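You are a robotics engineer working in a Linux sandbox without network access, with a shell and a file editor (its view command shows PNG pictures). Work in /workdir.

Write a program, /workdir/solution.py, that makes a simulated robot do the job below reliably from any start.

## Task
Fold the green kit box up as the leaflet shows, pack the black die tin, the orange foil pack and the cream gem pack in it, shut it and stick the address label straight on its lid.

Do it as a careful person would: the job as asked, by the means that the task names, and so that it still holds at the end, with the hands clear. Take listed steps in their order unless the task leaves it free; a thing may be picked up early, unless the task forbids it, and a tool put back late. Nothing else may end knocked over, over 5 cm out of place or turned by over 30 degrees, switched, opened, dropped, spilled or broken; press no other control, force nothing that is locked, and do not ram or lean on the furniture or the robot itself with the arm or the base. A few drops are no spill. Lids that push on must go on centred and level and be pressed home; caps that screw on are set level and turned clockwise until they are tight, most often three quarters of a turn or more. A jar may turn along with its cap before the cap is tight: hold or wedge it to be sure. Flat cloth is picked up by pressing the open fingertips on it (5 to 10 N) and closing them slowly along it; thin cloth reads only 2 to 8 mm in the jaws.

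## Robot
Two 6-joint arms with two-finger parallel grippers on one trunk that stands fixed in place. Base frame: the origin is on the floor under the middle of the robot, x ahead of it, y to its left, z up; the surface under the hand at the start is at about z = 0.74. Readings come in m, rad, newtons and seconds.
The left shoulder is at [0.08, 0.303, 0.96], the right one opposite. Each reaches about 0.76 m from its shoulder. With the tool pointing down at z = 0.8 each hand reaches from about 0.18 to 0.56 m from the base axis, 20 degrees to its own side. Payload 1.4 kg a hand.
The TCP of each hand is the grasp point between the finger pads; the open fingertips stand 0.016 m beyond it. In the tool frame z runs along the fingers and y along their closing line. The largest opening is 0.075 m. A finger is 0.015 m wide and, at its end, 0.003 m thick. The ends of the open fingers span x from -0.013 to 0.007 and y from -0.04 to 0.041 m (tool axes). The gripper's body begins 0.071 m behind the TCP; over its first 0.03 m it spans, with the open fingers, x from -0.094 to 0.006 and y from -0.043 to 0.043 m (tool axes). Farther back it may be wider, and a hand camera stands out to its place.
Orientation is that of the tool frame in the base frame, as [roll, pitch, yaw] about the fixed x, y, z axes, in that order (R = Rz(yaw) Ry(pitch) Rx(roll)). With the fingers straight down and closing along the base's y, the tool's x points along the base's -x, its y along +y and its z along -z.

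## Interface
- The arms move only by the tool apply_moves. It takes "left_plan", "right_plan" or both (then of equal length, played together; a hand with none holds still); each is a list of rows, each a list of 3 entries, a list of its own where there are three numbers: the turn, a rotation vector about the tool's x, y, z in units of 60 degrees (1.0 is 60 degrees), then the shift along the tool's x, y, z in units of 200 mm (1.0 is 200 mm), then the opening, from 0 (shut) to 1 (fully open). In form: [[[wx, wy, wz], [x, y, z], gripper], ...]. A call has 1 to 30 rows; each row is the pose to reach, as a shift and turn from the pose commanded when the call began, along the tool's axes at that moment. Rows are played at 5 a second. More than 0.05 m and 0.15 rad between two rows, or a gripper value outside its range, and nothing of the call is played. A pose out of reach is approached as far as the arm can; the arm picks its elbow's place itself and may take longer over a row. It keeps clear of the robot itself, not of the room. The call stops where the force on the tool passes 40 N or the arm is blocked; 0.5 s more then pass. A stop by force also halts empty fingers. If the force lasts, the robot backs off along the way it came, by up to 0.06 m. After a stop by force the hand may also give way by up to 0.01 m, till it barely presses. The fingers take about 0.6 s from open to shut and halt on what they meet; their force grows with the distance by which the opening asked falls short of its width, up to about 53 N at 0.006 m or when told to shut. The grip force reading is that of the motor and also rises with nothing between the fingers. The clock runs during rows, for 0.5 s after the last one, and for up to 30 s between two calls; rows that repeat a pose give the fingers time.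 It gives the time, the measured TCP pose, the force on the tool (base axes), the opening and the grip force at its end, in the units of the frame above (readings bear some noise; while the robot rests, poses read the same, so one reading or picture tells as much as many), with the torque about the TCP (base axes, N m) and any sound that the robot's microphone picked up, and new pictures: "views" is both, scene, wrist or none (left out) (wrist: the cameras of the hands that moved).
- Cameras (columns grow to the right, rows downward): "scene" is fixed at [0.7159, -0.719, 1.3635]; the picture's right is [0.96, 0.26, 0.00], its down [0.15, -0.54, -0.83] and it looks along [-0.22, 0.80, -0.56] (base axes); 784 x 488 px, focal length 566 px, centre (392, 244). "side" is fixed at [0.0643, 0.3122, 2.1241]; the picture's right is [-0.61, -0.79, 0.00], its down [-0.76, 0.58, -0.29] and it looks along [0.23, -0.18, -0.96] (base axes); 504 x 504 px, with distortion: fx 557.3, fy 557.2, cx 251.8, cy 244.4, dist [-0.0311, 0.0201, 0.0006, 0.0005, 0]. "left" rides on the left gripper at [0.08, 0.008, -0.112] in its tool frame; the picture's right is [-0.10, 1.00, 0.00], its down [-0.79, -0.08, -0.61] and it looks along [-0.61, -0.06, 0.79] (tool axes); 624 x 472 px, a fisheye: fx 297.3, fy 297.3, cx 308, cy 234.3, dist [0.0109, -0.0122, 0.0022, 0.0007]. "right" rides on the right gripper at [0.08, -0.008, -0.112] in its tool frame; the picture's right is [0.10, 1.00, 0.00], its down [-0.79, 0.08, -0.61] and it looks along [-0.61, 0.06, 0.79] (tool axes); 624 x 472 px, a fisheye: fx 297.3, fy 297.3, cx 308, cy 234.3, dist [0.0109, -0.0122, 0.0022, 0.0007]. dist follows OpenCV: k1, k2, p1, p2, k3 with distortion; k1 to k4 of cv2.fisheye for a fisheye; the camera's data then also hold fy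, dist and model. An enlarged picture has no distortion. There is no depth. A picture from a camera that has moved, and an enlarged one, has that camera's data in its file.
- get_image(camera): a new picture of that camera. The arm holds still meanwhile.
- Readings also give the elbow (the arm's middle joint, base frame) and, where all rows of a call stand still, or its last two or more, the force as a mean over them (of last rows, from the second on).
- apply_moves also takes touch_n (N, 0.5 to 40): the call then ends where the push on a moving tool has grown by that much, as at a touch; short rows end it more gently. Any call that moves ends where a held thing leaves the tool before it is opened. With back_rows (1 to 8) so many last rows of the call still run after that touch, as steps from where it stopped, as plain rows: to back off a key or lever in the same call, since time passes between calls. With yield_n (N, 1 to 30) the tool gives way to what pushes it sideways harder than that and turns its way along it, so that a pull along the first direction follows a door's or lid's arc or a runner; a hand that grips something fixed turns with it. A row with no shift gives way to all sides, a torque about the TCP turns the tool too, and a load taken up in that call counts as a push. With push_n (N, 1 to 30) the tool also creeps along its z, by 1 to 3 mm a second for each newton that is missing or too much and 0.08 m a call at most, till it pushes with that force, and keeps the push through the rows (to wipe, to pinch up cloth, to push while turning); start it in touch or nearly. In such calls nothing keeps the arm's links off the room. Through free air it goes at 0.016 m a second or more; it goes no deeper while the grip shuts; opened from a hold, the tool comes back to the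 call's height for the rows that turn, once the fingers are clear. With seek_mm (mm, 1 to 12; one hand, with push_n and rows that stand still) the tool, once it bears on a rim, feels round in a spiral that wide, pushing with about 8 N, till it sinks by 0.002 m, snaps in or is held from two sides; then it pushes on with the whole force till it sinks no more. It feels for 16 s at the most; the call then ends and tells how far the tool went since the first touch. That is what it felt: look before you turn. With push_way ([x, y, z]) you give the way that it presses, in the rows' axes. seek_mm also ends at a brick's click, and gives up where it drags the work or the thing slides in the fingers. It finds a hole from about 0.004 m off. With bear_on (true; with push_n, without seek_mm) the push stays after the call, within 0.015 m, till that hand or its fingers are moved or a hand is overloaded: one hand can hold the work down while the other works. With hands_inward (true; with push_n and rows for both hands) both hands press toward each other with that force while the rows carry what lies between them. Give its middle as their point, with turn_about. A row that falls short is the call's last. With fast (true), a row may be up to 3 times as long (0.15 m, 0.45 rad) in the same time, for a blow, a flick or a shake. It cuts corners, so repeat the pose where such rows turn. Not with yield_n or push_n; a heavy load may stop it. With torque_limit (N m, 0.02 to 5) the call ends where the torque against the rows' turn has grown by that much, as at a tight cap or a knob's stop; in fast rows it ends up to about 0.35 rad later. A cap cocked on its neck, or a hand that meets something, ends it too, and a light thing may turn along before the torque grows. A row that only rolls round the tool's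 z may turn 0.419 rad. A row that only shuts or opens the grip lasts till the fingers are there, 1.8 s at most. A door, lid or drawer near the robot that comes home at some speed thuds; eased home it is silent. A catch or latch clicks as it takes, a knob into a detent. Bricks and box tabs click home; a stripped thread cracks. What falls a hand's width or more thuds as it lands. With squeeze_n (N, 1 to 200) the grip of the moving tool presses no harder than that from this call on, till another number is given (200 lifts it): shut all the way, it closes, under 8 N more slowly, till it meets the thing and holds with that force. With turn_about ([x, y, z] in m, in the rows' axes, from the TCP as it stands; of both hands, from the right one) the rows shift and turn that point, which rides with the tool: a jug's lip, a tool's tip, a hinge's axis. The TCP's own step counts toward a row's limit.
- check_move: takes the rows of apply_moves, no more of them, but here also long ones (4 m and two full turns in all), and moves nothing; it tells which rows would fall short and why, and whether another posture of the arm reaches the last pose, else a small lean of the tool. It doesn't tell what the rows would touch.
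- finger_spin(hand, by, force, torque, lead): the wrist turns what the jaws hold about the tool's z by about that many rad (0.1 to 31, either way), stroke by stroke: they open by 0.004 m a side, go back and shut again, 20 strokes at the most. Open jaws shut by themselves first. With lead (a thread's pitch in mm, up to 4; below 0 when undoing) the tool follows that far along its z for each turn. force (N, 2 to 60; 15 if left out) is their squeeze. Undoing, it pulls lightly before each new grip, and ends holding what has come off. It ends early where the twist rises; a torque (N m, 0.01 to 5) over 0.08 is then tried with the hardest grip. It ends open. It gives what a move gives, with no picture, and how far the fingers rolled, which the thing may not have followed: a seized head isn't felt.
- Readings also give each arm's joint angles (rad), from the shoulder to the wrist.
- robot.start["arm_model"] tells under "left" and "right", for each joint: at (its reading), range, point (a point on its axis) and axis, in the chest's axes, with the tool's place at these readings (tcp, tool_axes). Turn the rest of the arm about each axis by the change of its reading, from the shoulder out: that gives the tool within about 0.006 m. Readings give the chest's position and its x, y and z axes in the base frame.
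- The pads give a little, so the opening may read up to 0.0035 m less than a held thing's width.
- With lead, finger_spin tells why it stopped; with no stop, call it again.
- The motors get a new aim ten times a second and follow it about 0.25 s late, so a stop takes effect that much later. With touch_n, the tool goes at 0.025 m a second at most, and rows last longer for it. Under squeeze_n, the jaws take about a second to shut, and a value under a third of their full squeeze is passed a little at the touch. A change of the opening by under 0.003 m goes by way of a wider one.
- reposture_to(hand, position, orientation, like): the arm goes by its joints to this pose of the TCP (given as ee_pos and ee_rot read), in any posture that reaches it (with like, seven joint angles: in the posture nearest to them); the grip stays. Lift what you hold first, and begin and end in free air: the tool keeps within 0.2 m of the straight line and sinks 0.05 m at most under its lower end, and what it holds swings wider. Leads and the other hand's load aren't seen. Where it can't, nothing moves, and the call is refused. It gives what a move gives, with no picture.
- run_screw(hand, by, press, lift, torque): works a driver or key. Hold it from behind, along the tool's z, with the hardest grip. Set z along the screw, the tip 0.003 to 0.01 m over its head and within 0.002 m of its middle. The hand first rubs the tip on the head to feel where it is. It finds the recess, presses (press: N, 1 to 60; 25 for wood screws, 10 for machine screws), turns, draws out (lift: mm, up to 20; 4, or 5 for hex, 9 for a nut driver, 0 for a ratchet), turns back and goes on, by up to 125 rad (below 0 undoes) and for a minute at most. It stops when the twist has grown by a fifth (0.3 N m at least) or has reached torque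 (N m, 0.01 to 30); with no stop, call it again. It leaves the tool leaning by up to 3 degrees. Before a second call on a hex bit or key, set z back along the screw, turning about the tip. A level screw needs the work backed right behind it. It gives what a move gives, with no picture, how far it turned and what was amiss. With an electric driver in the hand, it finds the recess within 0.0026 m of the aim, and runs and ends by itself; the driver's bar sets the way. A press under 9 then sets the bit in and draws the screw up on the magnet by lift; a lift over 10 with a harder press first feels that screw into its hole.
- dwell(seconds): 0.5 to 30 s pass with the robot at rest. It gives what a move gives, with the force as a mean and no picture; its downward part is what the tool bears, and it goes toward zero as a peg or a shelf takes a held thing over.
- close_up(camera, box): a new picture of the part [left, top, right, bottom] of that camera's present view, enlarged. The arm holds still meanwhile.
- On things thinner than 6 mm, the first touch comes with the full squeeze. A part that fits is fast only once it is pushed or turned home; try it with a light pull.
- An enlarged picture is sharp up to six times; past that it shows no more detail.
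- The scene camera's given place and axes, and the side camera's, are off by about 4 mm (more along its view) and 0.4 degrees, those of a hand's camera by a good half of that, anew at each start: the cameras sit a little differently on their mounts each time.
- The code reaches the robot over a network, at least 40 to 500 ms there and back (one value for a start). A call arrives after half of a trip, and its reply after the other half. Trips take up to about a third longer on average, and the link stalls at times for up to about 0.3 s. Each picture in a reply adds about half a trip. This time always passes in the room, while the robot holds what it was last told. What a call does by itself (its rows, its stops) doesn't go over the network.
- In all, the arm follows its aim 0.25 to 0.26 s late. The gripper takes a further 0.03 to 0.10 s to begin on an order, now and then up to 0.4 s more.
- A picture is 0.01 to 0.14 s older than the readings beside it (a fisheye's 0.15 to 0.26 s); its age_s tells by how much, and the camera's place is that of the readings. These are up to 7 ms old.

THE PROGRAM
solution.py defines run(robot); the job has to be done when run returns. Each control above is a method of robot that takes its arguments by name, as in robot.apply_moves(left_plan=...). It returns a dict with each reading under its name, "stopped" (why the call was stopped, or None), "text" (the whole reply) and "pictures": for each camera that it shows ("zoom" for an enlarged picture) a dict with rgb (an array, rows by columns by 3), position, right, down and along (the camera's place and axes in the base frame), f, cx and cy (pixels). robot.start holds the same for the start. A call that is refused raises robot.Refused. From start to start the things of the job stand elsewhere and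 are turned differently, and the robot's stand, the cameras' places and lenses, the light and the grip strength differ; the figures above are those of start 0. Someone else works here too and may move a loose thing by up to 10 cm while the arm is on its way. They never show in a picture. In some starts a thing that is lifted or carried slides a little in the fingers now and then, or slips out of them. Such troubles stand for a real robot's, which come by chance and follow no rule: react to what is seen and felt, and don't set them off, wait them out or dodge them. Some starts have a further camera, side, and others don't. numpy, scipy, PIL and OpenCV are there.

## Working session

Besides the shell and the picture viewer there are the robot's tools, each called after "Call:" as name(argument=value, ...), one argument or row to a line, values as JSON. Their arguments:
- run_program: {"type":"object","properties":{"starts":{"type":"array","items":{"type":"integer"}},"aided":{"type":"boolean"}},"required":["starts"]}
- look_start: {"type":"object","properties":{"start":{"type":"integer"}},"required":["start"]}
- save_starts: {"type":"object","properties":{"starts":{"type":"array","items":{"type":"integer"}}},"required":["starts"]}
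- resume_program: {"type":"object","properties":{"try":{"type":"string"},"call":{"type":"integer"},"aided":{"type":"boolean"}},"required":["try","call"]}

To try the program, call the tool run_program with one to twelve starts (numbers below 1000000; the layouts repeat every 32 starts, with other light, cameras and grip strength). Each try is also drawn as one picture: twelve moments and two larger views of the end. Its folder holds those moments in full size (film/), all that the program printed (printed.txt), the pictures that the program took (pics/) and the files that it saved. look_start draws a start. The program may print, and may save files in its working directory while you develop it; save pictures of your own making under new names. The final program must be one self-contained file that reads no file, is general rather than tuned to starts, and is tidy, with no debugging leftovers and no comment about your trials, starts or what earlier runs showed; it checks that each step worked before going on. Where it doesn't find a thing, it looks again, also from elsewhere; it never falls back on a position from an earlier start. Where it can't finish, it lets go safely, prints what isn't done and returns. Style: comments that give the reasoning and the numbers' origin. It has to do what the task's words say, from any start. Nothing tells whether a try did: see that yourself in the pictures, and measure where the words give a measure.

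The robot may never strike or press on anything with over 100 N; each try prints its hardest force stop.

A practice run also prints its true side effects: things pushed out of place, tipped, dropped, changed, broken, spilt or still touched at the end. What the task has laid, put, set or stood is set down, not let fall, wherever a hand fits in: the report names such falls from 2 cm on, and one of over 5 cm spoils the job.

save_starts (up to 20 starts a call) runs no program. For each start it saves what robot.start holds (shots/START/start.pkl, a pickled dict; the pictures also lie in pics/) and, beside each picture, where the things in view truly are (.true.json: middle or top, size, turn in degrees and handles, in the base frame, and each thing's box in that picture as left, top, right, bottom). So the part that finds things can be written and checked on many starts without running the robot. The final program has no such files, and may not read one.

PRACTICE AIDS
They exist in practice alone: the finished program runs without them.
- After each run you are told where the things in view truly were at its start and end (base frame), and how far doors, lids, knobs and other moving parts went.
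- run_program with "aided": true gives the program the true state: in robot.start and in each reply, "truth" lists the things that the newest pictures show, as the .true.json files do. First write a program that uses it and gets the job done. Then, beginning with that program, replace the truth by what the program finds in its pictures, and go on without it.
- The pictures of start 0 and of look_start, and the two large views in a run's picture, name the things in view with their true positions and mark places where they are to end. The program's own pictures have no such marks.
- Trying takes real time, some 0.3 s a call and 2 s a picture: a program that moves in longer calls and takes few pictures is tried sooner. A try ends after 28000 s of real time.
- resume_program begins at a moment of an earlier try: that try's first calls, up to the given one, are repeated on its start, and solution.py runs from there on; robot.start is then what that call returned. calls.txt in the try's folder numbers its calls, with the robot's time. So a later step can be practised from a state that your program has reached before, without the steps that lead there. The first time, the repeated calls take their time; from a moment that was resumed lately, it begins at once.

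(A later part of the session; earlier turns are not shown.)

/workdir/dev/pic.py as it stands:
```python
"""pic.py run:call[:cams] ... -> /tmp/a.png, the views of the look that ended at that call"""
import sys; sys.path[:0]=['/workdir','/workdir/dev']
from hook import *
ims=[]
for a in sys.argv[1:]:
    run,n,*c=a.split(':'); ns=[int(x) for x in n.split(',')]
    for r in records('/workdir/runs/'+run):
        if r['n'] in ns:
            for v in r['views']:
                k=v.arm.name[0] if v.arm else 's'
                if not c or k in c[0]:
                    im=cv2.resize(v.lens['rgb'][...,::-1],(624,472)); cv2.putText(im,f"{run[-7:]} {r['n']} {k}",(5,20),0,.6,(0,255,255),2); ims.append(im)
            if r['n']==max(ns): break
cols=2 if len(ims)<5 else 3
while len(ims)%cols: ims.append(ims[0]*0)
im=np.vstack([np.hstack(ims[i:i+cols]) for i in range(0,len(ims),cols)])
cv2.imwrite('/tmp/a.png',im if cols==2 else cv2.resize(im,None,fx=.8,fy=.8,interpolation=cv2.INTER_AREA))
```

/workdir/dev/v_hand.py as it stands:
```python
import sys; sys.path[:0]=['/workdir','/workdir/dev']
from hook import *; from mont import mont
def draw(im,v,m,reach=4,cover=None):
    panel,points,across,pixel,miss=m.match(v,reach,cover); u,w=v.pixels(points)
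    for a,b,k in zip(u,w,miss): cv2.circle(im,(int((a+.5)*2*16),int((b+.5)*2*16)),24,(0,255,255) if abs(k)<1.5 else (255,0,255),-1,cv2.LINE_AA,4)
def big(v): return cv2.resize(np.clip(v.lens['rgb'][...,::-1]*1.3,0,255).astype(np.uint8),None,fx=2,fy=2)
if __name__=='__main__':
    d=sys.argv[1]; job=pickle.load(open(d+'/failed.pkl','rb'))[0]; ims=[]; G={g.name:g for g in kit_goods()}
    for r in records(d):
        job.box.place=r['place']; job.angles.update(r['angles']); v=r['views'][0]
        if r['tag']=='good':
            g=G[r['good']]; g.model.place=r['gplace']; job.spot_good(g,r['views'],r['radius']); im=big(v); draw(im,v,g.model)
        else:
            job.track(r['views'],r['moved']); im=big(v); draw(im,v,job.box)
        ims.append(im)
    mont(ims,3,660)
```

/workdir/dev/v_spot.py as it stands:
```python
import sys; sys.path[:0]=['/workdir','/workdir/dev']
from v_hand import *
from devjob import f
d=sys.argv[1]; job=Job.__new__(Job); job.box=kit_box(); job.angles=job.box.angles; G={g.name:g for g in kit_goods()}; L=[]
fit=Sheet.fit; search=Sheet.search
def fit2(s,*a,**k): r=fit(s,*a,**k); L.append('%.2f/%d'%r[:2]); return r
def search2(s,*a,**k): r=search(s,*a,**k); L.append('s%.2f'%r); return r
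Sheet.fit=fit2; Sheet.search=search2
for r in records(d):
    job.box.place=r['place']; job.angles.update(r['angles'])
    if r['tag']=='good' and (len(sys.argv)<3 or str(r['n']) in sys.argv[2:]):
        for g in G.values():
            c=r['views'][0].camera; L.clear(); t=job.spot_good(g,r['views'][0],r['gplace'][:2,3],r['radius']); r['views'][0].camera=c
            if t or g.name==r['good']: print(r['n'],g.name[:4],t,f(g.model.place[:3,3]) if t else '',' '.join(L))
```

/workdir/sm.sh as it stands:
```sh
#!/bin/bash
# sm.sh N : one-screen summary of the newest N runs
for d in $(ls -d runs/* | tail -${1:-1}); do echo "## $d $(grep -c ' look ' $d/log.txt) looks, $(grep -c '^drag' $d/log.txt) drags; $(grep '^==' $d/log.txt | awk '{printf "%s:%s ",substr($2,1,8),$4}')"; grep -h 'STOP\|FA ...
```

```bash
cd /workdir; W=170 ./sm.sh 12 | cut -c1-250; for r in 5 33; do echo "== $r"; sed -n '/== prepare_lid/,$p' runs/098_start$r/log.txt | cut -c1-170 | head -48; done
```

```text
## runs/098_start11 41 looks, 10 drags; survey:49 place_bl:119 prise_si:159 raise_fr:193 turn_in_:239 lock_rig:297 lock_lef:336 pack_goo:411 prepare_:465 shut_lid:487 stick_la:526 
cal True 7.3 s (0.3,-5.9,4.6)
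target [380.  -5.   0.] edge 236 wall 644.0 label (378,-384) -106
## runs/098_start12 31 looks, 2 drags; survey:49 place_bl:63 prise_si:103 raise_fr:137 turn_in_:205 lock_rig:255 lock_lef:294 failed:418 
cal True 7.4 s (-1.3,5.7,-0.3)
target [390.  60.   0.] edge 236 wall 692.0 label (442,-348) -90
FAILED Unfinished('the gem pack is nowhere to be seen') ['pack_goods:1602', 'pack:1608', 'find_good:1675']
## runs/098_start14 36 looks, 4 drags; survey:49 place_bl:77 prise_si:117 raise_fr:162 turn_in_:208 lock_rig:262 lock_lef:301 pack_goo:381 prepare_:435 shut_lid:457 stick_la:496 
cal True 11.2 s (1.9,-1.2,-7.6)
target [380.  65.   0.] edge 192 wall 656.0 label (450,-316) -70
  STOP prise 1247 Blocked('stopped in row 1 (left hand): the force on the tool passed its limit at 40 N (the readings are from after the stop); the commanded pose is no
## runs/098_start15 36 looks, 2 drags; survey:49 place_bl:63 prise_si:103 raise_fr:137 turn_in_:194 lock_rig:247 lock_lef:288 pack_goo:384 prepare_:438 shut_lid:460 stick_la:499 
cal True 7.5 s (1.7,-2.9,-7.8)
target [415.  20.   0.] edge 336 wall 656.0 label (498,-364) -110
## runs/098_start16 39 looks, 7 drags; survey:49 place_bl:98 prise_si:168 raise_fr:202 turn_in_:259 lock_rig:313 lock_lef:357 failed:480 
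cal True 11.2 s (-1.1,-0.6,11)
target [395. 120.   0.] edge 184 wall 740.0 label (330,-248) -130
FAILED Unfinished('the gem pack is nowhere to be seen') ['pack_goods:1602', 'pack:1608', 'find_good:1675']
## runs/098_start17 32 looks, 1 drags; survey:49 place_bl:56 prise_si:96 raise_fr:130 turn_in_:176 lock_rig:224 lock_lef:264 pack_goo:340 prepare_:394 shut_lid:416 stick_la:455 
cal True 11.4 s (1.0,-9.8,-8.8)
target [380.  80.   0.] edge 184 wall 652.0 label (390,-320) -70
## runs/098_start19 34 looks, 3 drags; survey:49 place_bl:70 prise_si:110 raise_fr:144 turn_in_:190 lock_rig:238 lock_lef:277 pack_goo:357 prepare_:411 shut_lid:433 stick_la:472 
cal True 7.5 s (-0.4,3.4,1.3)
target [390. -10.   0.] edge 244 wall 592.0 label (402,-440) -102
## runs/098_start33 48 looks, 8 drags; survey:49 place_bl:105 prise_si:175 raise_fr:209 turn_in_:277 lock_rig:335 lock_lef:375 pack_goo:503 prepare_:557 failed:614 
cal True 6.8 s (1.1,3.7,-13)
target [390. 120.   0.] edge 248 wall 708.0 label (426,-288) -90
FAILED Unfinished('the lid is not shut') ['shut_lid:1765', 'until:1218']
## runs/098_start39 40 looks, 2 drags; survey:49 place_bl:65 prise_si:105 raise_fr:139 turn_in_:185 lock_rig:235 lock_lef:274 pack_goo:389 prepare_:443 shut_lid:488 stick_la:543 
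cal True 7.1 s (0.5,-6.0,-0.9)
target [380.  95.   0.] edge 244 wall 704.0 label (390,-272) -114
  STOP drag 1186 Blocked("left hand out of reach, approached as far as the arm can: row 19 (row 19: the arm would meet the robot's body; short by 0.011 m and 0.0 rad)"
## runs/098_start41 39 looks, 2 drags; survey:49 place_bl:63 prise_si:103 raise_fr:137 turn_in_:205 lock_rig:280 lock_lef:319 pack_goo:404 prepare_:458 shut_lid:480 stick_la:519 
cal True 7.5 s (0.9,-7.2,0.6)
target [420.  55.   0.] edge 192 wall 708.0 label (378,-304) -90
## runs/098_start42 37 looks, 3 drags; survey:49 place_bl:70 prise_si:130 raise_fr:164 turn_in_:221 lock_rig:269 lock_lef:314 pack_goo:400 prepare_:454 shut_lid:476 stick_la:515 
cal True 7.5 s (1.1,-2.8,-3.0)
target [385. 100.   0.] edge 196 wall 708.0 label (458,-312) -74
## runs/098_start5 36 looks, 1 drags; survey:49 place_bl:56 prise_si:96 raise_fr:130 turn_in_:187 lock_rig:240 lock_lef:276 pack_goo:356 prepare_:410 failed:467 
cal True 7.4 s (1.0,-4.5,1.3)
target [385.  20.   0.] edge 192 wall 652.0 label (458,-392) -86
FAILED Unfinished('the lid is not shut') ['shut_lid:1765', 'until:1218']
== 5
== prepare_lid call 410 t 800
  . 411 tuck_lid R (30,92,215) e(1.5,-1,-0.3) r1 F(-0,1,2) w0.0
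  . 412 tuck_lid R (30,-44,141) e(-1.9,4.7,3.1) r2 F(-1,4,1) w0.0
  . 413 tuck_lid L (-93,16,92) e(0.4,3.7,-0.5) r0 F(-0,-0,2) w74.5
  . 414 tuck_lid L (-93,16,70) e(1.5,0.1,3.4) r1 F(-2,-2,7) w74.3
  . 415 tuck_lid L (-93,16,72) e(-1.4,-2.8,-3) r1 F(-1,2,21) w73.1
  . 416 tuck_lid R (-35,-71,166) e(0.5,-1.9,0.8) r0 F(2,-1,2) w0.0
  . 417 tuck_lid R (-35,-42,109) e(0.3,15,6) r4 F(2,-2,3) w0.0
  . 418 tuck_lid R (-35,-51,78) e(-3.5,20,13) r6 F(0,0,4) w0.0 L (-93,16,72) e(0.2,-1.7,-1.9) r1 F(-1,0,22) w73.8
  . 419 tuck_lid R (200,-80,140) e(0.4,-0.6,-0.4) r1 F(1,-3,-0) w0.0
 look 423 0.56 769 (377,14,-92) err (1.4,-6.6,4.2) back 89/89 lid 59/59 flap 52/54 Lfrontear 83/90 Lbackear 84/90 Linner 99/89 Lwing 95/92
  . 424 tuck_lid L (-93,16,142) e(-0.8,0.8,-5.3) r0 F(0,-0,-2) w74.5
 look 429 0.54 1046 (374,12,-92) err (1.2,-4.5,1.5) front 90/90 back 90/? lid 42/? flap 56/? Rfrontear 83/90 Rbackear 103/? Router 90/90 Rwalltop 91/89 Rinner 95/90 Rwing
  . 430 tuck_lid R (30,-26,182) e(-2,-1.6,0.9) r0 F(1,1,2) w0.0
  . 431 tuck_lid R (30,-44,141) e(1.2,-0.1,-0.4) r1 F(1,0,3) w0.0
  . 432 tuck_lid L (-93,16,92) e(0.1,2,2.1) r0 F(-0,-0,2) w74.5
  . 433 tuck_lid L (-93,16,70) e(1.1,0.3,3.2) r1 F(-2,-1,6) w74.3
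  . 434 tuck_lid L (-93,16,72) e(-1.5,-2.1,-3) r1 F(-2,1,23) w73.1
  . 435 tuck_lid R (-35,-71,164) e(-0.4,-3.3,-1.4) r0 F(4,-2,-1) w0.0
  . 436 tuck_lid R (-35,-42,109) e(2.1,12,5.2) r3 F(2,-1,2) w0.0
  . 437 tuck_lid R (-35,-51,78) e(-3.3,17,12) r5 F(1,1,3) w0.0 L (-93,16,72) e(-0.1,-1.4,-2.3) r1 F(-2,1,24) w73.8
  . 438 tuck_lid R (200,-80,140) e(-1.5,-0.3,-0.1) r0 F(1,-4,0) w0.0
 look 442 0.57 719 (371,12,-92) err (1.4,-4.3,-1.2) lid 66/68 flap 57/53 Lfrontear 83/90 Lbackear 57/90 Linner 93/89 Lwing 101/92
  . 443 tuck_lid L (-93,16,142) e(-4,-0.8,-0.6) r1 F(1,2,-2) w74.5
 look 448 0.54 1016 (374,12,-92) err (1.4,-4.3,1.7) front 89/90 back 89/? lid 45/? flap 57/? Rfrontear 83/90 Rbackear 108/? Router 90/90 Rwalltop 90/89 Rinner 97/90 Rwing
  . 449 tuck_lid R (30,-30,179) e(0.4,-0.5,2) r0 F(2,1,2) w0.0
  . 450 tuck_lid R (30,-44,140) e(1.2,-2,-2.4) r1 F(-0,2,1) w0.0
  . 451 tuck_lid L (-93,16,92) e(-1.8,1.5,2.8) r1 F(0,0,2) w73.6
  . 452 tuck_lid L (-93,16,70) e(0.7,0.6,3.1) r0 F(-2,-1,5) w73.4
  . 453 tuck_lid L (-93,16,72) e(-2,-0.4,-2.5) r1 F(-1,0,21) w72.2
  . 454 tuck_lid R (-35,-72,162) e(4,-1.1,-0.7) r1 F(3,-2,-0) w0.0
  . 455 tuck_lid R (-35,-42,109) e(1,12,3.2) r3 F(2,-2,2) w0.0
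  . 456 tuck_lid R (-35,-51,78) e(-3.8,17,9.8) r5 F(2,-2,4) w0.0 L (-93,16,72) e(-0.4,-0.1,-2.2) r0 F(-2,0,24) w72.9
  . 457 tuck_lid R (200,-80,140) e(-1.5,-0.8,0.6) r1 F(1,-5,-1) w0.0
 look 461 0.54 684 (370,12,-91) err (1.6,-4.1,-1.8) front 92/90 back 86/84 lid 70/73 flap 55/49 Lfrontear 82/90 Lbackear 56/90 Linner 94/89 Lwing 100/92
  . 462 tuck_lid L (-93,16,142) e(-1.3,-0.2,-1.8) r0 F(1,5,-0) w73.6
 look 467 0.54 1011 (374,13,-92) err (1.5,-4.8,2.4) front 90/90 back 86/? lid 49/? flap 53/? Rfrontear 84/90 Rbackear 107/? Router 90/90 Rwalltop 90/89 Rinner 96/90 Rwing
FAILED Unfinished('the lid is not shut') ['shut_lid:1765', 'until:1218']
== failed call 467 t 923
== 33
== prepare_lid call 557 t 860
  . 558 tuck_lid R (30,93,215) e(1.3,0.4,2.9) r1 F(1,0,1) w0.0
  . 559 tuck_lid R (30,-44,141) e(-1.1,1.8,1.8) r1 F(-0,3,2) w0.0
  . 560 tuck_lid L (-93,16,92) e(-1.2,-0.6,0.1) r0 F(0,-0,2) w74.0
  . 561 tuck_lid L (-93,16,70) e(0.3,-0.7,2.7) r0 F(-2,-2,6) w73.6
  . 562 tuck_lid L (-93,16,72) e(-2.3,-1.9,-3.2) r1 F(-2,-0,22) w72.8
  . 563 tuck_lid R (-35,-71,165) e(-0.9,-0.9,2.2) r0 F(2,-3,-0) w0.0
  . 564 tuck_lid R (-35,-42,109) e(0.6,15,7.4) r4 F(2,-3,4) w0.0
  . 565 tuck_lid R (-35,-51,78) e(-2.5,20,13) r5 F(1,-1,3) w0.0 L (-93,16,72) e(-0.9,-1.8,-2) r0 F(-0,1,24) w73.2
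  . 566 tuck_lid R (200,-80,140) e(0.7,1.8,0.2) r0 F(-1,2,0) w0.0
 look 570 0.60 662 (386,15,-91) err (1.9,-8.4,7.1) lid 67/68 flap 55/53 Lwalltop 87/90
  . 571 tuck_lid L (-93,16,142) e(-0.3,-1.9,-3.6) r0 F(0,-1,-3) w74.0
 look 576 0.60 885 (387,15,-91) err (0.9,-8.2,8.2) front 91/91 back 85/? lid 46/? flap 77/? Rfrontear 82/90 Rbackear 58/? Router 90/90 Rwalltop 94/89 Rinner 92/90 Rwing 9
  . 577 tuck_lid R (30,-28,179) e(0.7,0.2,0.7) r0 F(-1,-0,2) w0.0
  . 578 tuck_lid R (30,-44,136) e(1.5,1.4,0.2) r1 F(1,1,2) w0.0
  . 579 tuck_lid L (-93,16,92) e(-0.8,-0.2,0.1) r0 F(-0,0,2) w73.6
  . 580 tuck_lid L (-93,16,70) e(0.1,-0.8,3) r0 F(-0,-1,5) w73.4
  . 581 tuck_lid L (-93,16,72) e(-2.6,-2.2,-3.6) r1 F(-1,-1,24) w72.2
  . 582 tuck_lid R (-35,-74,151) e(2.5,-1,-1.3) r1 F(3,-3,0) w0.0
  . 583 tuck_lid R (-35,-42,109) e(1.8,12,4.7) r4 F(1,-2,2) w0.0
  . 584 tuck_lid R (-35,-51,78) e(-2.7,18,11) r5 F(0,0,3) w0.0 L (-93,16,72) e(-0.9,-1.4,-2.3) r0 F(-2,-0,25) w73.0
  . 585 tuck_lid R (200,-80,140) e(-0.1,-0.2,0.2) r0 F(0,1,0) w0.0
 look 589 0.59 683 (386,15,-91) err (0.9,-8.6,6.4) lid 71/73 flap 53/51 Lfrontear 87/90 Lbackear 48/90 Linner 94/90 Lwing 93/90
  . 590 tuck_lid L (-93,16,142) e(-0.9,-1.2,-3.3) r1 F(-0,0,-2) w73.6
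 look 595 0.61 942 (387,15,-91) err (1.0,-7.9,7.8) front 91/91 back 85/? lid 48/? flap 53/? Rfrontear 82/90 Rbackear 49/? Router 90/90 Rwalltop 93/89 Rinner 93/90 Rwing 9
  . 596 tuck_lid R (30,-28,181) e(1.6,0.4,0.1) r1 F(0,0,2) w0.0
  . 597 tuck_lid R (30,-44,141) e(2.8,-1,-2.3) r1 F(0,1,1) w0.0
  . 598 tuck_lid L (-93,16,92) e(0.7,-1,-0.6) r0 F(-1,-1,2) w74.0
  . 599 tuck_lid L (-93,16,70) e(2.1,-1.9,2.9) r1 F(-1,-1,6) w74.0
  . 600 tuck_lid L (-93,16,72) e(-0.9,-2.6,-2.7) r1 F(0,1,23) w72.8
  . 601 tuck_lid R (-35,-71,165) e(3.7,-2.1,-2) r0 F(3,-3,-0) w0.0
  . 602 tuck_lid R (-35,-42,109) e(2.2,12,4.2) r3 F(1,-2,2) w0.0
  . 603 tuck_lid R (-35,-51,78) e(-1.9,17,9.9) r5 F(0,2,3) w0.0 L (-93,16,72) e(0.8,-2.7,-2.1) r1 F(-1,-1,22) w73.6
  . 604 tuck_lid R (200,-80,140) e(0.3,-0.9,1.3) r0 F(1,-2,-0) w0.0
 look 608 0.55 645 (386,15,-91) err (1.0,-8.7,6.6) lid 72/73 flap 52/51 Lfrontear 86/90 Lbackear 48/90 Linner 93/90 Lwing 95/90
  . 609 tuck_lid L (-93,16,142) e(0.6,-1.9,-2.1) r1 F(-1,-1,-2) w74.0
 look 614 0.56 829 (387,15,-91) err (1.1,-8.1,7.9) front 90/91 back 86/? lid 49/? flap 55/? Rfrontear 82/90 Rbackear 49/? Router 90/90 Rwalltop 92/89 Rinner 94/90 Rwing 9
FAILED Unfinished('the lid is not shut') ['shut_lid:1765', 'until:1218']
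== failed call 614 t 959
```

```bash
cd /workdir; for r in 39 41 42 15 11 14 17 19; do echo "== $r $(sed -n '1,/== prepare_lid/p' runs/098_start$r/log.txt | grep -o 'flap [0-9]*/[0-9]*' | tail -1)"; sed -n '/== prepare_lid/,/== shut_lid/p' runs/098_start$r/log.txt | grep 'R (-35,-[456]\|look\|R (30,-4' | cut -c1-150 | sed 's/tuck_lid//; s/ w0.0//'; done; for r in 5 33; do sed -n '1,/== prepare_lid/p' runs/098_start$r/log.txt | grep -o 'flap [0-9]*/[0-9]*' | tail -1; done;  python3 dev/pic.py 098_start5:423 098_start33:570
```

```text
== 39 flap 54/
  . 445  R (30,-44,141) e(-0.1,5.6,3.6) r2 F(-1,2,3)
  . 450  R (-35,-42,109) e(-0.5,-6,0.7) r2 F(3,-6,5)
  . 451  R (-35,-43,107) e(0,-5.1,0.6) r2 F(3,-9,5)
  . 452  R (-35,-51,78) e(3.9,-1.7,-2.3) r1 F(3,-5,5) L (-93,16,72) e(0.5,0.2,-2.2) r0 F(-1,-1,23) w73.7
 look 457 0.49 602 (385,16,-87) err (1.3,-5.3,1.8) lid 81/81 flap 119/95 Lfrontear 84/90 Lbackear 84/90 Lwalltop 85/88
 look 466 0.61 838 (387,15,-87) err (1.2,-3.6,4.2) back 91/? lid 84/? flap 90/? Rinner 95/90 Lfrontear 84/90
  . 467  R (30,-47,159) e(-0.5,2.4,-0.3) r1 F(-2,-1,1)
  . 468  R (30,-44,136) e(2.9,1.6,-1.7) r1 F(0,2,1)
  . 473  R (-35,-42,109) e(3.9,13,1.8) r3 F(1,-3,0)
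  . 474  R (-35,-51,78) e(1.6,15,7) r4 F(0,-0,1) L (-93,16,72) e(0.7,-2.1,-2) r1 F(-1,-1,23) w73.0
 look 479 0.58 630 (386,17,-87) err (1.2,-5.8,3.3) back 90/84 lid 83/98 flap 86/82 Lfrontear 84/90 Lbackear 84/90 Louter 93/90 Lwalltop 85/88 Lwing 92
 look 488 0.60 858 (387,14,-87) err (1.1,-3.1,4.3) lid 86/? flap 88/? Rinner 95/91 Lfrontear 84/90 Louter 90/90 Lwalltop 85/88
== 41 flap 53/
  . 460  R (30,-44,141) e(-2.4,-0.5,1.3) r1 F(-2,3,2)
  . 465  R (-35,-42,109) e(-0.2,0.8,1.8) r0 F(0,-4,5)
  . 466  R (-35,-51,78) e(-0,-0.6,0.9) r0 F(1,-3,4) L (-93,16,72) e(-1.3,-1.9,-2.6) r1 F(-3,0,23) w73.4
 look 471 0.63 1012 (422,20,-88) err (0.8,-7.5,-3.2) lid 73/74 flap 104/97 Lfrontear 87/90 Linner 90/96
 look 480 0.73 1086 (423,20,-88) err (0.7,-6.9,-1.7) lid 97/? flap 102/? Rfrontear 82/90 Rwalltop 96/90 Lfrontear 85/90 Linner 90/96
== 42 flap 57/
  . 456  R (30,-44,140) e(-0.2,-0.8,2.8) r1 F(-1,2,4)
  . 461  R (-35,-42,109) e(0.6,4.4,0.4) r1 F(2,-5,3)
  . 462  R (-35,-51,78) e(1.5,-1.1,-0.9) r1 F(1,-3,2) L (-93,16,72) e(-1.1,-1.3,-3.1) r1 F(-2,-1,16) w73.5
 look 467 0.63 1022 (388,14,-89) err (1.1,-4.8,-0.4) lid 72/73 flap 104/98
 look 476 0.71 1216 (389,13,-89) err (1.0,-3.9,1.2) lid 96/? flap 106/? Rfrontear 84/90 Rwalltop 93/89 Rinner 94/90
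== 15 flap 55/
  . 440  R (30,-44,141) e(-1.2,-0.1,0.8) r1 F(-0,2,2)
  . 445  R (-35,-42,109) e(0.8,4.8,2.3) r1 F(1,-6,3)
  . 446  R (-35,-51,78) e(1.6,-0.7,-0.2) r1 F(1,-5,5) L (-93,16,72) e(0,-2.8,-2) r1 F(-3,1,21) w73.3
 look 451 0.59 662 (421,13,-88) err (1.7,-6.6,-6.3) lid 72/73 flap 104/98 Lfrontear 85/90 Lbackear 85/90
 look 460 0.68 881 (422,12,-88) err (1.6,-5.7,-3.6) lid 97/? flap 79/? Rfrontear 83/90 Rinner 96/91 Lfrontear 84/90
== 11 flap 55/
  . 467  R (30,-44,141) e(-1.2,0.3,1.6) r0 F(-2,2,1)
  . 472  R (-35,-42,109) e(1.7,3.7,0.2) r1 F(2,-5,2)
  . 473  R (-35,-51,78) e(2.7,-1.8,-2.4) r1 F(0,-4,2) L (-93,16,72) e(0.1,-1.7,-2.8) r1 F(-2,0,22) w73.8
 look 478 0.60 762 (394,-10,-90) err (0.3,0.2,-6.9) lid 72/73 flap 105/98
 look 487 0.66 1006 (395,-11,-90) err (0.2,0.8,-6.3) lid 97/? flap 79/? Rfrontear 82/90 Rwalltop 95/90
== 14 flap 53/
  . 437  R (30,-44,141) e(-0.4,1.7,3) r1 F(-1,2,3)
  . 442  R (-35,-42,109) e(0.2,4.5,2.1) r1 F(1,-4,3)
  . 443  R (-35,-51,78) e(2.1,1,-0.2) r1 F(-0,-3,1) L (-93,16,72) e(0.3,-0.8,-1.3) r1 F(-3,0,21) w73.2
 look 448 0.58 695 (380,10,-90) err (1.4,-6.4,1.8) lid 71/73 flap 104/98 Lfrontear 85/90 Lwalltop 86/90
 look 457 0.62 848 (382,9.8,-90) err (1.3,-5.9,3.8) lid 97/? flap 79/? Rfrontear 82/90 Rwalltop 93/89 Lfrontear 85/90
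== 17 flap 53/
  . 396  R (30,-44,141) e(-1.1,0.2,0.8) r1 F(-1,1,2)
  . 401  R (-35,-42,109) e(-0.1,4,2.9) r1 F(0,-6,2)
  . 402  R (-35,-51,78) e(-0.5,-1,1.2) r0 F(0,-2,2) L (-93,16,72) e(-0.4,-1.5,-2.5) r0 F(-2,0,20) w73.1
 look 407 0.57 649 (373,12,-90) err (0.9,-11,-7.4) lid 92/74 flap 116/98 Router 95/? Lwing 92/89
 look 416 0.62 824 (374,13,-90) err (0.8,-12,-6.5) lid 94/? flap 81/? Rfrontear 82/90 Rbackear 95/90 Router 92/90 Rwalltop 94/90 Lwalltop 92/90 Lwing 
== 19 flap 55/
  . 413  R (30,-44,141) e(0.7,-0.2,2.5) r1 F(-2,2,2)
  . 418  R (-35,-42,109) e(1,3.2,0.9) r1 F(1,-4,2)
  . 419  R (-35,-51,78) e(2.8,-1.8,-1.4) r1 F(0,-4,1) L (-93,16,72) e(0,-0.3,-1.6) r0 F(-3,-0,24) w73.4
 look 424 0.66 1082 (388,-11,-90) err (-0.5,2.0,-0.5) lid 73/74 flap 104/98 Lfrontear 85/90
 look 433 0.74 1294 (389,-12,-89) err (-0.4,2.9,0.8) lid 97/? flap 105/? Rfrontear 94/90 Rwalltop 94/90 Lfrontear 84/90
flap 53/
flap 53/
```

View /tmp/a.png

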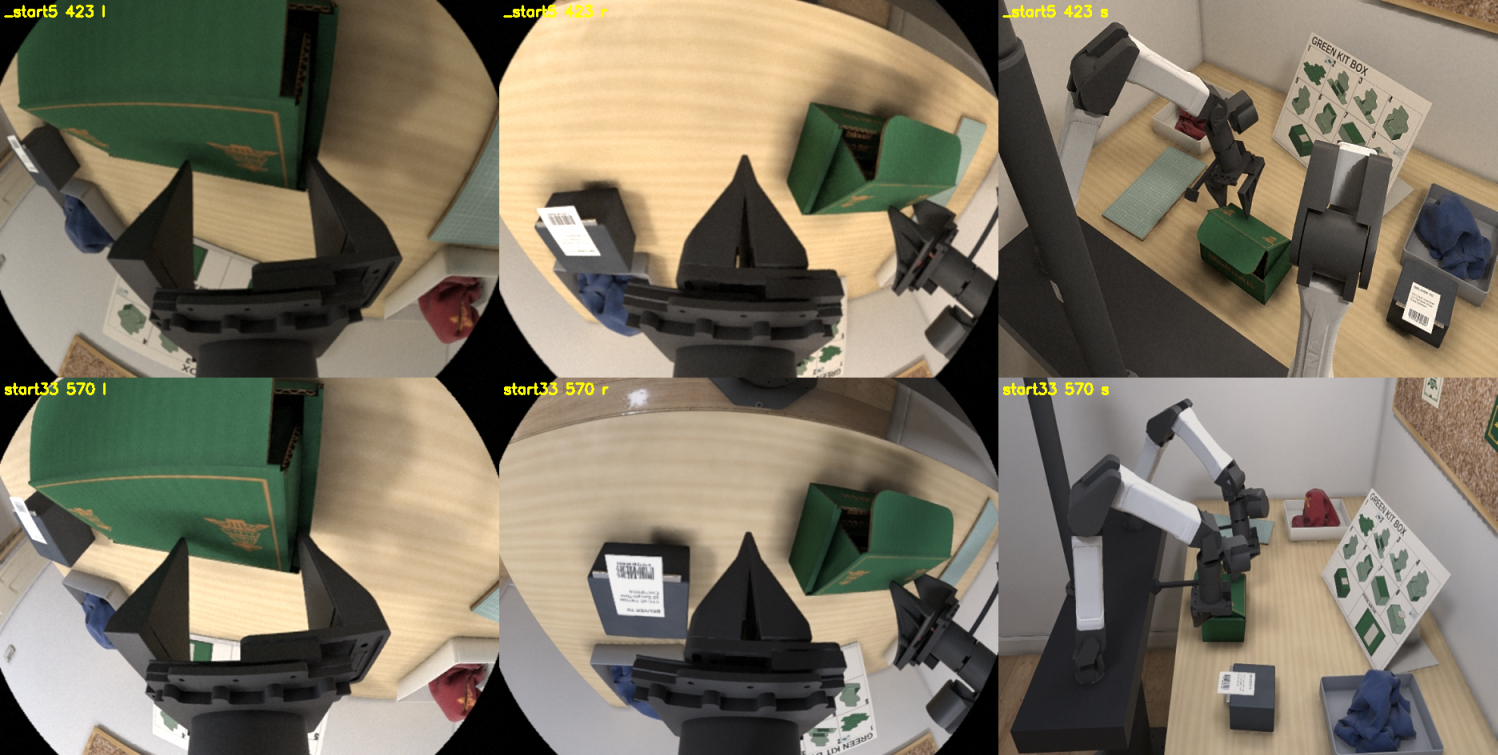

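```bash
cd /workdir; for r in 12 16; do echo "== $r"; sed -n '/== lock_left/,$p' runs/098_start$r/log.txt | grep -v 'find_good\|look' | sed -n '/gem pack/,$p' | cut -c1-150 | head -26; done; for r in 33 39 15 41 42; do echo "== $r"; sed -n '/== lock_left/,/== pack_goods/p' runs/098_start$r/log.txt | grep 'spot' | awk '{printf "%s %s %s %s|",$2,$3,substr($5,1,1),($7 ~ /inbox/)?$7:""}'; echo; done
```

```text
== 12
 spot 349 gem pack True (351,398,9.0,20)  err (1.9,-2.3,-0.0) -0.5
  . 350 pick L (-381,-37,62) e(0.6,-2,1.5) r0 F(0,-1,2) w75.0
 spot 352 gem pack True (351,397,9.0,20)  err (2.3,-2.5,0.0) -1.0
  . 353 pick L (-381,-36,12) e(-0.4,0.2,1.5) r0 F(-1,-1,2) w75.0
  . 354 pick L (-381,-36,12) e(-0.2,-0.5,1) r0 F(-0,1,3) w58.3
  . 355 lay L (-381,-36,39) e(2.3,-1.2,-1.8) r0 F(0,1,-2) w58.3
 in_hand 357 (-0.1,1.8,-0.0,-0.3,0.2,-0.3) (-0.1,1.8,-0.0,-0.3,0.2,-0.3) pitch 10 err (3.2,-4.2,0.4) -1.4
  . 358 lay L (-46,-10,98) e(1.9,1.3,2.8) r0 F(-3,-3,0) w58.3
 in_hand 360 (-0.0,-3.2,-0.0,1.2,0.0,-0.5) (-0.0,-3.2,-0.0,1.2,0.0,-0.5) pitch 7 err (-4.4,-5.1,-0.7) -1.1
  . 361 lay L (-47,-12,24) e(1.6,0.3,2.6) r0 F(-2,-4,1) w58.3
  . 362 lay L (-47,-12,13) e(0.8,0.2,9.7) r0 F(1,-1,19) w58.3
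  . 363 lay L (-47,-12,13) e(1.9,0.1,12) r0 F(0,0,1) w65.4
  . 364 lay L (-47,-10,109) e(0.7,1.4,-1) r0 F(2,3,-0) w65.4
 spot 369 gem pack False (381,67,3.0,-89) inbox(-51,-13,3.0,-0.0) err (-3.1,-8.5,-8.0) -0.9
 spot 374 gem pack False (381,67,3.0,-89) inbox(-51,-13,3.0,-0.0) err (-3.1,-8.5,-8.0) -0.9
 spot 379 gem pack False (381,67,3.0,-89) inbox(-51,-13,3.0,0.1) err (-3.1,-8.5,-8.0) -0.9
 spot 382 gem pack False (381,67,3.0,-89) inbox(-51,-13,3.0,0.1) err (-3.1,-8.5,-8.0) -0.9
 spot 385 gem pack False (381,67,3.0,-89) inbox(-51,-13,3.0,0.1) err (-3.1,-8.5,-8.0) -0.9
 spot 388 gem pack False (381,67,3.0,-89) inbox(-51,-13,3.0,0.1) err (-3.1,-8.5,-8.0) -0.9
 spot 391 gem pack False (381,67,3.0,-89) inbox(-51,-13,3.0,0.1) err (-3.1,-8.5,-8.0) -0.9
 spot 394 gem pack False (381,67,3.0,-89) inbox(-51,-13,3.0,0.1) err (-3.1,-8.5,-8.0) -0.9
 spot 397 gem pack False (381,67,3.0,-89) inbox(-51,-13,3.0,0.1) err (-3.1,-8.5,-8.0) -0.9
 spot 400 gem pack False (381,67,3.0,-89) inbox(-51,-13,3.0,0.1) err (-3.1,-8.5,-8.0) -0.9
 spot 403 gem pack False (381,67,3.0,-89) inbox(-51,-13,3.0,0.1) err (-3.1,-8.5,-8.0) -0.9
 spot 408 gem pack False (381,67,3.0,-89) inbox(-51,-12,3.0,-0.0) err (-3.1,-8.5,-8.0) -0.9
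 spot 413 gem pack False (381,67,3.0,-89) inbox(-51,-13,3.0,0.0) err (-3.1,-8.5,-8.0) -0.9
== 16
 spot 410 gem pack True (468,485,9.0,138)  err (8.2,-8.4,0.0) -0.7
  . 411 pick L (-465,76,62) e(-1,-0.9,1.9) r0 F(-0,2,1) w74.6
 spot 413 gem pack True (466,486,9.0,138)  err (6.4,-7.4,0.0) -1.3
  . 414 pick L (-466,74,12) e(-0.3,-0.3,2.1) r0 F(1,-2,2) w74.6
  . 415 pick L (-466,74,12) e(-0.4,-0.2,1.7) r0 F(0,0,1) w58.3
  . 416 lay L (-466,74,39) e(-1.1,0.2,-1.8) r0 F(-1,-0,-1) w58.3
 in_hand 418 (-0.1,2.5,-0.0,-0.0,0.2,-0.0) (-0.1,2.5,-0.0,-0.0,0.2,-0.0) pitch 10 err (6.0,-7.4,0.1) -1.2
  . 420 lay L (-46,-10,99) e(0.6,0.9,0) r1 F(-2,-3,-0) w58.3
 in_hand 422 (0.0,-4.2,0.0,0.4,0.0,0.6) (0.0,0.0,0.0,0.0,0.0,0.0) pitch 10 err (-3.3,-9.1,-0.9) -1.3
  . 423 lay L (-46,-12,23) e(-0.3,0.8,1.7) r0 F(-0,-1,2) w58.3
  . 424 lay L (-46,-12,12) e(-0.8,0.5,7.7) r1 F(-2,-3,17) w58.6
  . 425 lay L (-46,-12,12) e(-0.3,0.4,10) r1 F(-0,-0,-0) w65.5
  . 426 lay L (-46,-10,109) e(0.3,-0.3,-0.8) r0 F(1,0,-2) w65.5
 spot 431 gem pack False (387,69,3.0,-89) inbox(-51,-13,3.0,-0.1) err (-4.3,-12,-8.0) -2.2
 spot 436 gem pack False (387,69,3.0,-89) inbox(-51,-12,3.0,-0.0) err (-4.3,-12,-8.0) -2.2
 spot 441 gem pack False (387,69,3.0,-89) inbox(-51,-13,3.0,0.0) err (-4.3,-12,-8.0) -2.2
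 spot 444 gem pack False (387,69,3.0,-89) inbox(-51,-13,3.0,0.0) err (-4.3,-12,-8.0) -2.2
 spot 447 gem pack False (387,69,3.0,-89) inbox(-51,-13,3.0,0.0) err (-4.3,-12,-8.0) -2.2
 spot 450 gem pack False (387,69,3.0,-89) inbox(-51,-13,3.0,0.0) err (-4.3,-12,-8.0) -2.2
 spot 453 gem pack False (387,69,3.0,-89) inbox(-51,-13,3.0,0.0) err (-4.3,-12,-8.0) -2.2
 spot 456 gem pack False (387,69,3.0,-89) inbox(-51,-13,3.0,0.0) err (-4.3,-12,-8.0) -2.2
 spot 459 gem pack False (387,69,3.0,-89) inbox(-51,-13,3.0,0.0) err (-4.3,-12,-8.0) -2.2
 spot 462 gem pack False (387,69,3.0,-89) inbox(-51,-13,3.0,0.0) err (-4.3,-12,-8.0) -2.2
 spot 465 gem pack False (387,69,3.0,-89) inbox(-51,-13,3.0,0.0) err (-4.3,-12,-8.0) -2.2
 spot 470 gem pack False (387,69,3.0,-89) inbox(-50,-12,3.0,-0.0) err (-4.3,-12,-8.0) -2.2
 spot 475 gem pack False (387,69,3.0,-89) inbox(-51,-12,3.0,0.0) err (-4.3,-12,-8.0) -2.2
== 33
379 die T |382 die T |400 die T inbox(22,-15,3.0,0.2)|403 foil T |406 foil T |424 foil T inbox(15,36,3.0,0.3)|427 gem F |430 gem F |433 gem T |436 gem F |439 gem F |442 gem T |445 gem F |448 gem F |451 gem F |454 gem F |457 gem T |460 gem F |463 gem F |466 gem F |469 gem F |472 gem T |475 gem F |478 gem F |481 gem T |498 gem T inbox(-56,-12,3.0,0.6)|
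== 39
278 die T |281 die T |298 die F inbox(26,-16,3.0,-0.6)|303 die F inbox(26,-17,3.0,-0.5)|308 die F inbox(26,-17,3.0,-0.4)|311 die F inbox(26,-17,3.0,-0.4)|314 die F inbox(26,-17,3.0,-0.4)|317 die F inbox(26,-17,3.0,-0.4)|320 die F inbox(26,-17,3.0,-0.4)|323 die F inbox(26,-17,3.0,-0.4)|326 die F inbox(26,-17,3.0,-0.4)|329 die F inbox(26,-17,3.0,-0.4)|332 die F inbox(26,-17,3.0,-0.4)|337 die T inbox(22,-15,3.0,-0.9)|340 foil T |343 foil T |360 foil T inbox(18,35,3.0,-0.8)|363 gem T |366 gem T |384 gem T inbox(-56,-14,3.0,0.1)|
== 15
292 die T |295 die T |313 die T inbox(24,-15,3.0,-1.4)|316 foil T |319 foil T |337 foil T inbox(21,36,3.0,-0.7)|340 gem F |343 gem F |346 gem F |349 gem T |352 gem T |369 gem F inbox(-47,-17,3.0,1.5)|374 gem F inbox(-48,-17,3.0,1.6)|379 gem T inbox(-52,-14,3.0,-0.1)|
== 41
323 die F |326 die F |329 die T |332 die T |349 die T inbox(29,-15,3.0,-1.9)|352 foil T |355 foil T |372 foil T inbox(22,36,3.0,0.7)|375 gem F |378 gem T |381 gem T |399 gem T inbox(-53,-12,3.0,-0.2)|
== 42
318 die F |321 die T |324 die T |342 die T inbox(30,-16,3.0,0.9)|345 foil T |348 foil T |366 foil T inbox(16,36,3.0,0.1)|369 gem T |372 gem F |375 gem T |378 gem T |395 gem T inbox(-52,-13,3.0,0.3)|
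```

```bash
cd /workdir; for r in 12 16; do echo "== $r"; sed -n '/== lock_left/,$p' runs/098_start$r/log.txt | grep 'spot\|in_hand\| lay \|pick' | head -16 | cut -c1-130 | tail -13; done; python3 dev/v_spot.py runs/098_start33 433 436 439 445 451 460 475 481 | grep gem; python3 dev/v_spot.py runs/098_start39 298 303 308 337| grep die;  python3 dev/v_spot.py runs/098_start15 369 374 379 | grep gem; python3 dev/v_spot.py runs/098_start42 372 | grep gem;  python3 dev/pic.py 098_start33:436,439 098_start39:298 098_start15:369 098_start42:372 098_start12:369:l
```

```text
== 12
  . 302 pick L (-440,88,62) e(-0.3,-0.6,2.1) r0 F(-0,-1,1) w73.9
 spot 304 die tin True (482,459,9.0,115)  err (0.3,0.8,0.0) -0.7
  . 305 pick L (-441,88,12) e(-0.7,2.5,1.1) r1 F(3,-4,2) w73.9
  . 306 pick L (-441,88,12) e(0.5,1.6,1.2) r0 F(-0,-2,2) w51.3
  . 307 lay L (-441,88,38) e(-0.1,-1.8,-4.7) r0 F(-0,2,-4) w51.3
 in_hand 309 (0.0,-2.3,-0.0,3.9,0.0,-1.2) (0.0,0.0,0.0,0.0,0.0,0.0) pitch 16 err (-1.4,6.1,0.5) -0.5
  . 311 lay L (29,-10,99) e(0,-1.3,0.4) r0 F(-2,-3,-1) w51.3
 in_hand 313 (0.1,-0.6,0.0,4.2,-0.1,-0.1) (0.0,0.0,0.0,0.0,0.0,0.0) pitch 16 err (-5.7,-15,1.1) -0.5
  . 314 lay L (29,-15,24) e(-2.9,-1.8,-0.4) r0 F(-4,-5,1) w51.3
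  . 315 lay L (29,-15,13) e(-1.7,-0.4,0.8) r0 F(-2,-3,2) w51.3
  . 316 lay L (29,-15,13) e(-1.4,-0.7,0.2) r0 F(-2,-3,2) w57.4
  . 317 lay L (29,-10,109) e(0.2,0.6,-3.9) r0 F(-1,-0,-3) w57.4
 spot 322 die tin True (376,-3.7,3.0,90) inbox(21,-16,3.0,-1.4) err (-4.5,-9.7,-0.0) -1.5
== 16
  . 365 pick L (-580,-79,62) e(0.6,-1.1,1.7) r0 F(-1,-0,1) w73.9
 spot 367 die tin True (327,606,9.0,52)  err (14,-0.1,0.0) -3.6
  . 368 pick L (-586,-74,12) e(1.3,0.1,1.4) r0 F(0,2,1) w73.9
  . 369 pick L (-586,-74,12) e(1.2,0.2,0.6) r0 F(1,-1,2) w51.6
  . 370 lay L (-586,-74,38) e(1.6,-0.1,-3.7) r1 F(-1,0,-4) w51.6
 in_hand 372 (-0.0,-1.0,-0.0,6.2,0.0,-0.7) (0.0,0.0,0.0,0.0,0.0,0.0) pitch 16 err (20,5.9,-1.1) -3.5
  . 373 lay L (29,-10,98) e(1.5,-0.9,1.1) r1 F(-4,-5,-1) w51.6
 in_hand 375 (-0.1,0.6,0.0,3.8,-0.0,0.1) (0.0,0.0,0.0,0.0,0.0,0.0) pitch 16 err (-5.6,-21,-1.3) -3.5
  . 376 lay L (29,-15,23) e(-1.5,0.2,2) r0 F(-3,-5,0) w51.6
  . 377 lay L (29,-15,12) e(-0.2,0.8,1.6) r0 F(-0,0,1) w51.6
  . 378 lay L (29,-15,12) e(-0.1,0.8,1.5) r0 F(1,1,1) w57.6
  . 379 lay L (29,-10,108) e(-1.3,0.7,-1.3) r1 F(-0,-0,-1) w57.6
 spot 384 die tin True (386,-1.7,3.0,92) inbox(19,-14,3.0,1.2) err (-3.7,-14,-0.0) -2.0
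433 gem  True (329,495,9.0) s0.61 1.00/38 0.42/16 s0.65 0.50/19 0.37/14 0.97/37
436 gem  False  s0.15 0.00/0 0.00/0 s0.26 0.00/0 0.00/0
439 gem  False  s0.18 0.00/0 0.00/0 s0.39 0.26/10 0.24/9
445 gem  False  s0.15 0.00/0 0.00/0 s0.25 0.00/0 0.00/0
451 gem  False  s0.25 0.00/0 0.00/0 s0.25 0.00/0 0.00/0
460 gem  False  s0.16 0.00/0 0.00/0 s0.26 0.00/0 0.00/0
475 gem  False  s0.16 0.00/0 0.00/0 s0.25 0.00/0 0.00/0
481 gem  True (330,496,9.0) s0.27 1.00/34 0.47/16 s0.27 0.38/13 0.44/15 0.71/24
298 die  False  s0.53 0.00/0 0.02/1 s0.53 0.48/27 0.20/9
303 die  False  s0.51 0.00/0 0.00/0 s0.53 0.30/17 0.33/12
308 die  False  s0.53 0.00/0 0.00/0 s0.54 0.36/20 0.07/4
337 die  True (369,-2.3,3.0) s0.47 0.77/43 0.06/3 s0.48 0.25/14 0.26/11 0.61/34
369 gem  False  s0.24 0.92/22 0.62/13 s0.17 0.00/0 0.00/0
374 gem  False  s0.16 0.00/0 0.00/0 s0.16 0.00/0 0.00/0
379 gem  True (411,70,3.0) s0.31 0.93/25 0.71/17 s0.22 0.85/23 0.71/17 0.93/25
372 gem  False  s0.16 1.00/38 0.42/16 s0.26 0.00/0 0.00/0
```

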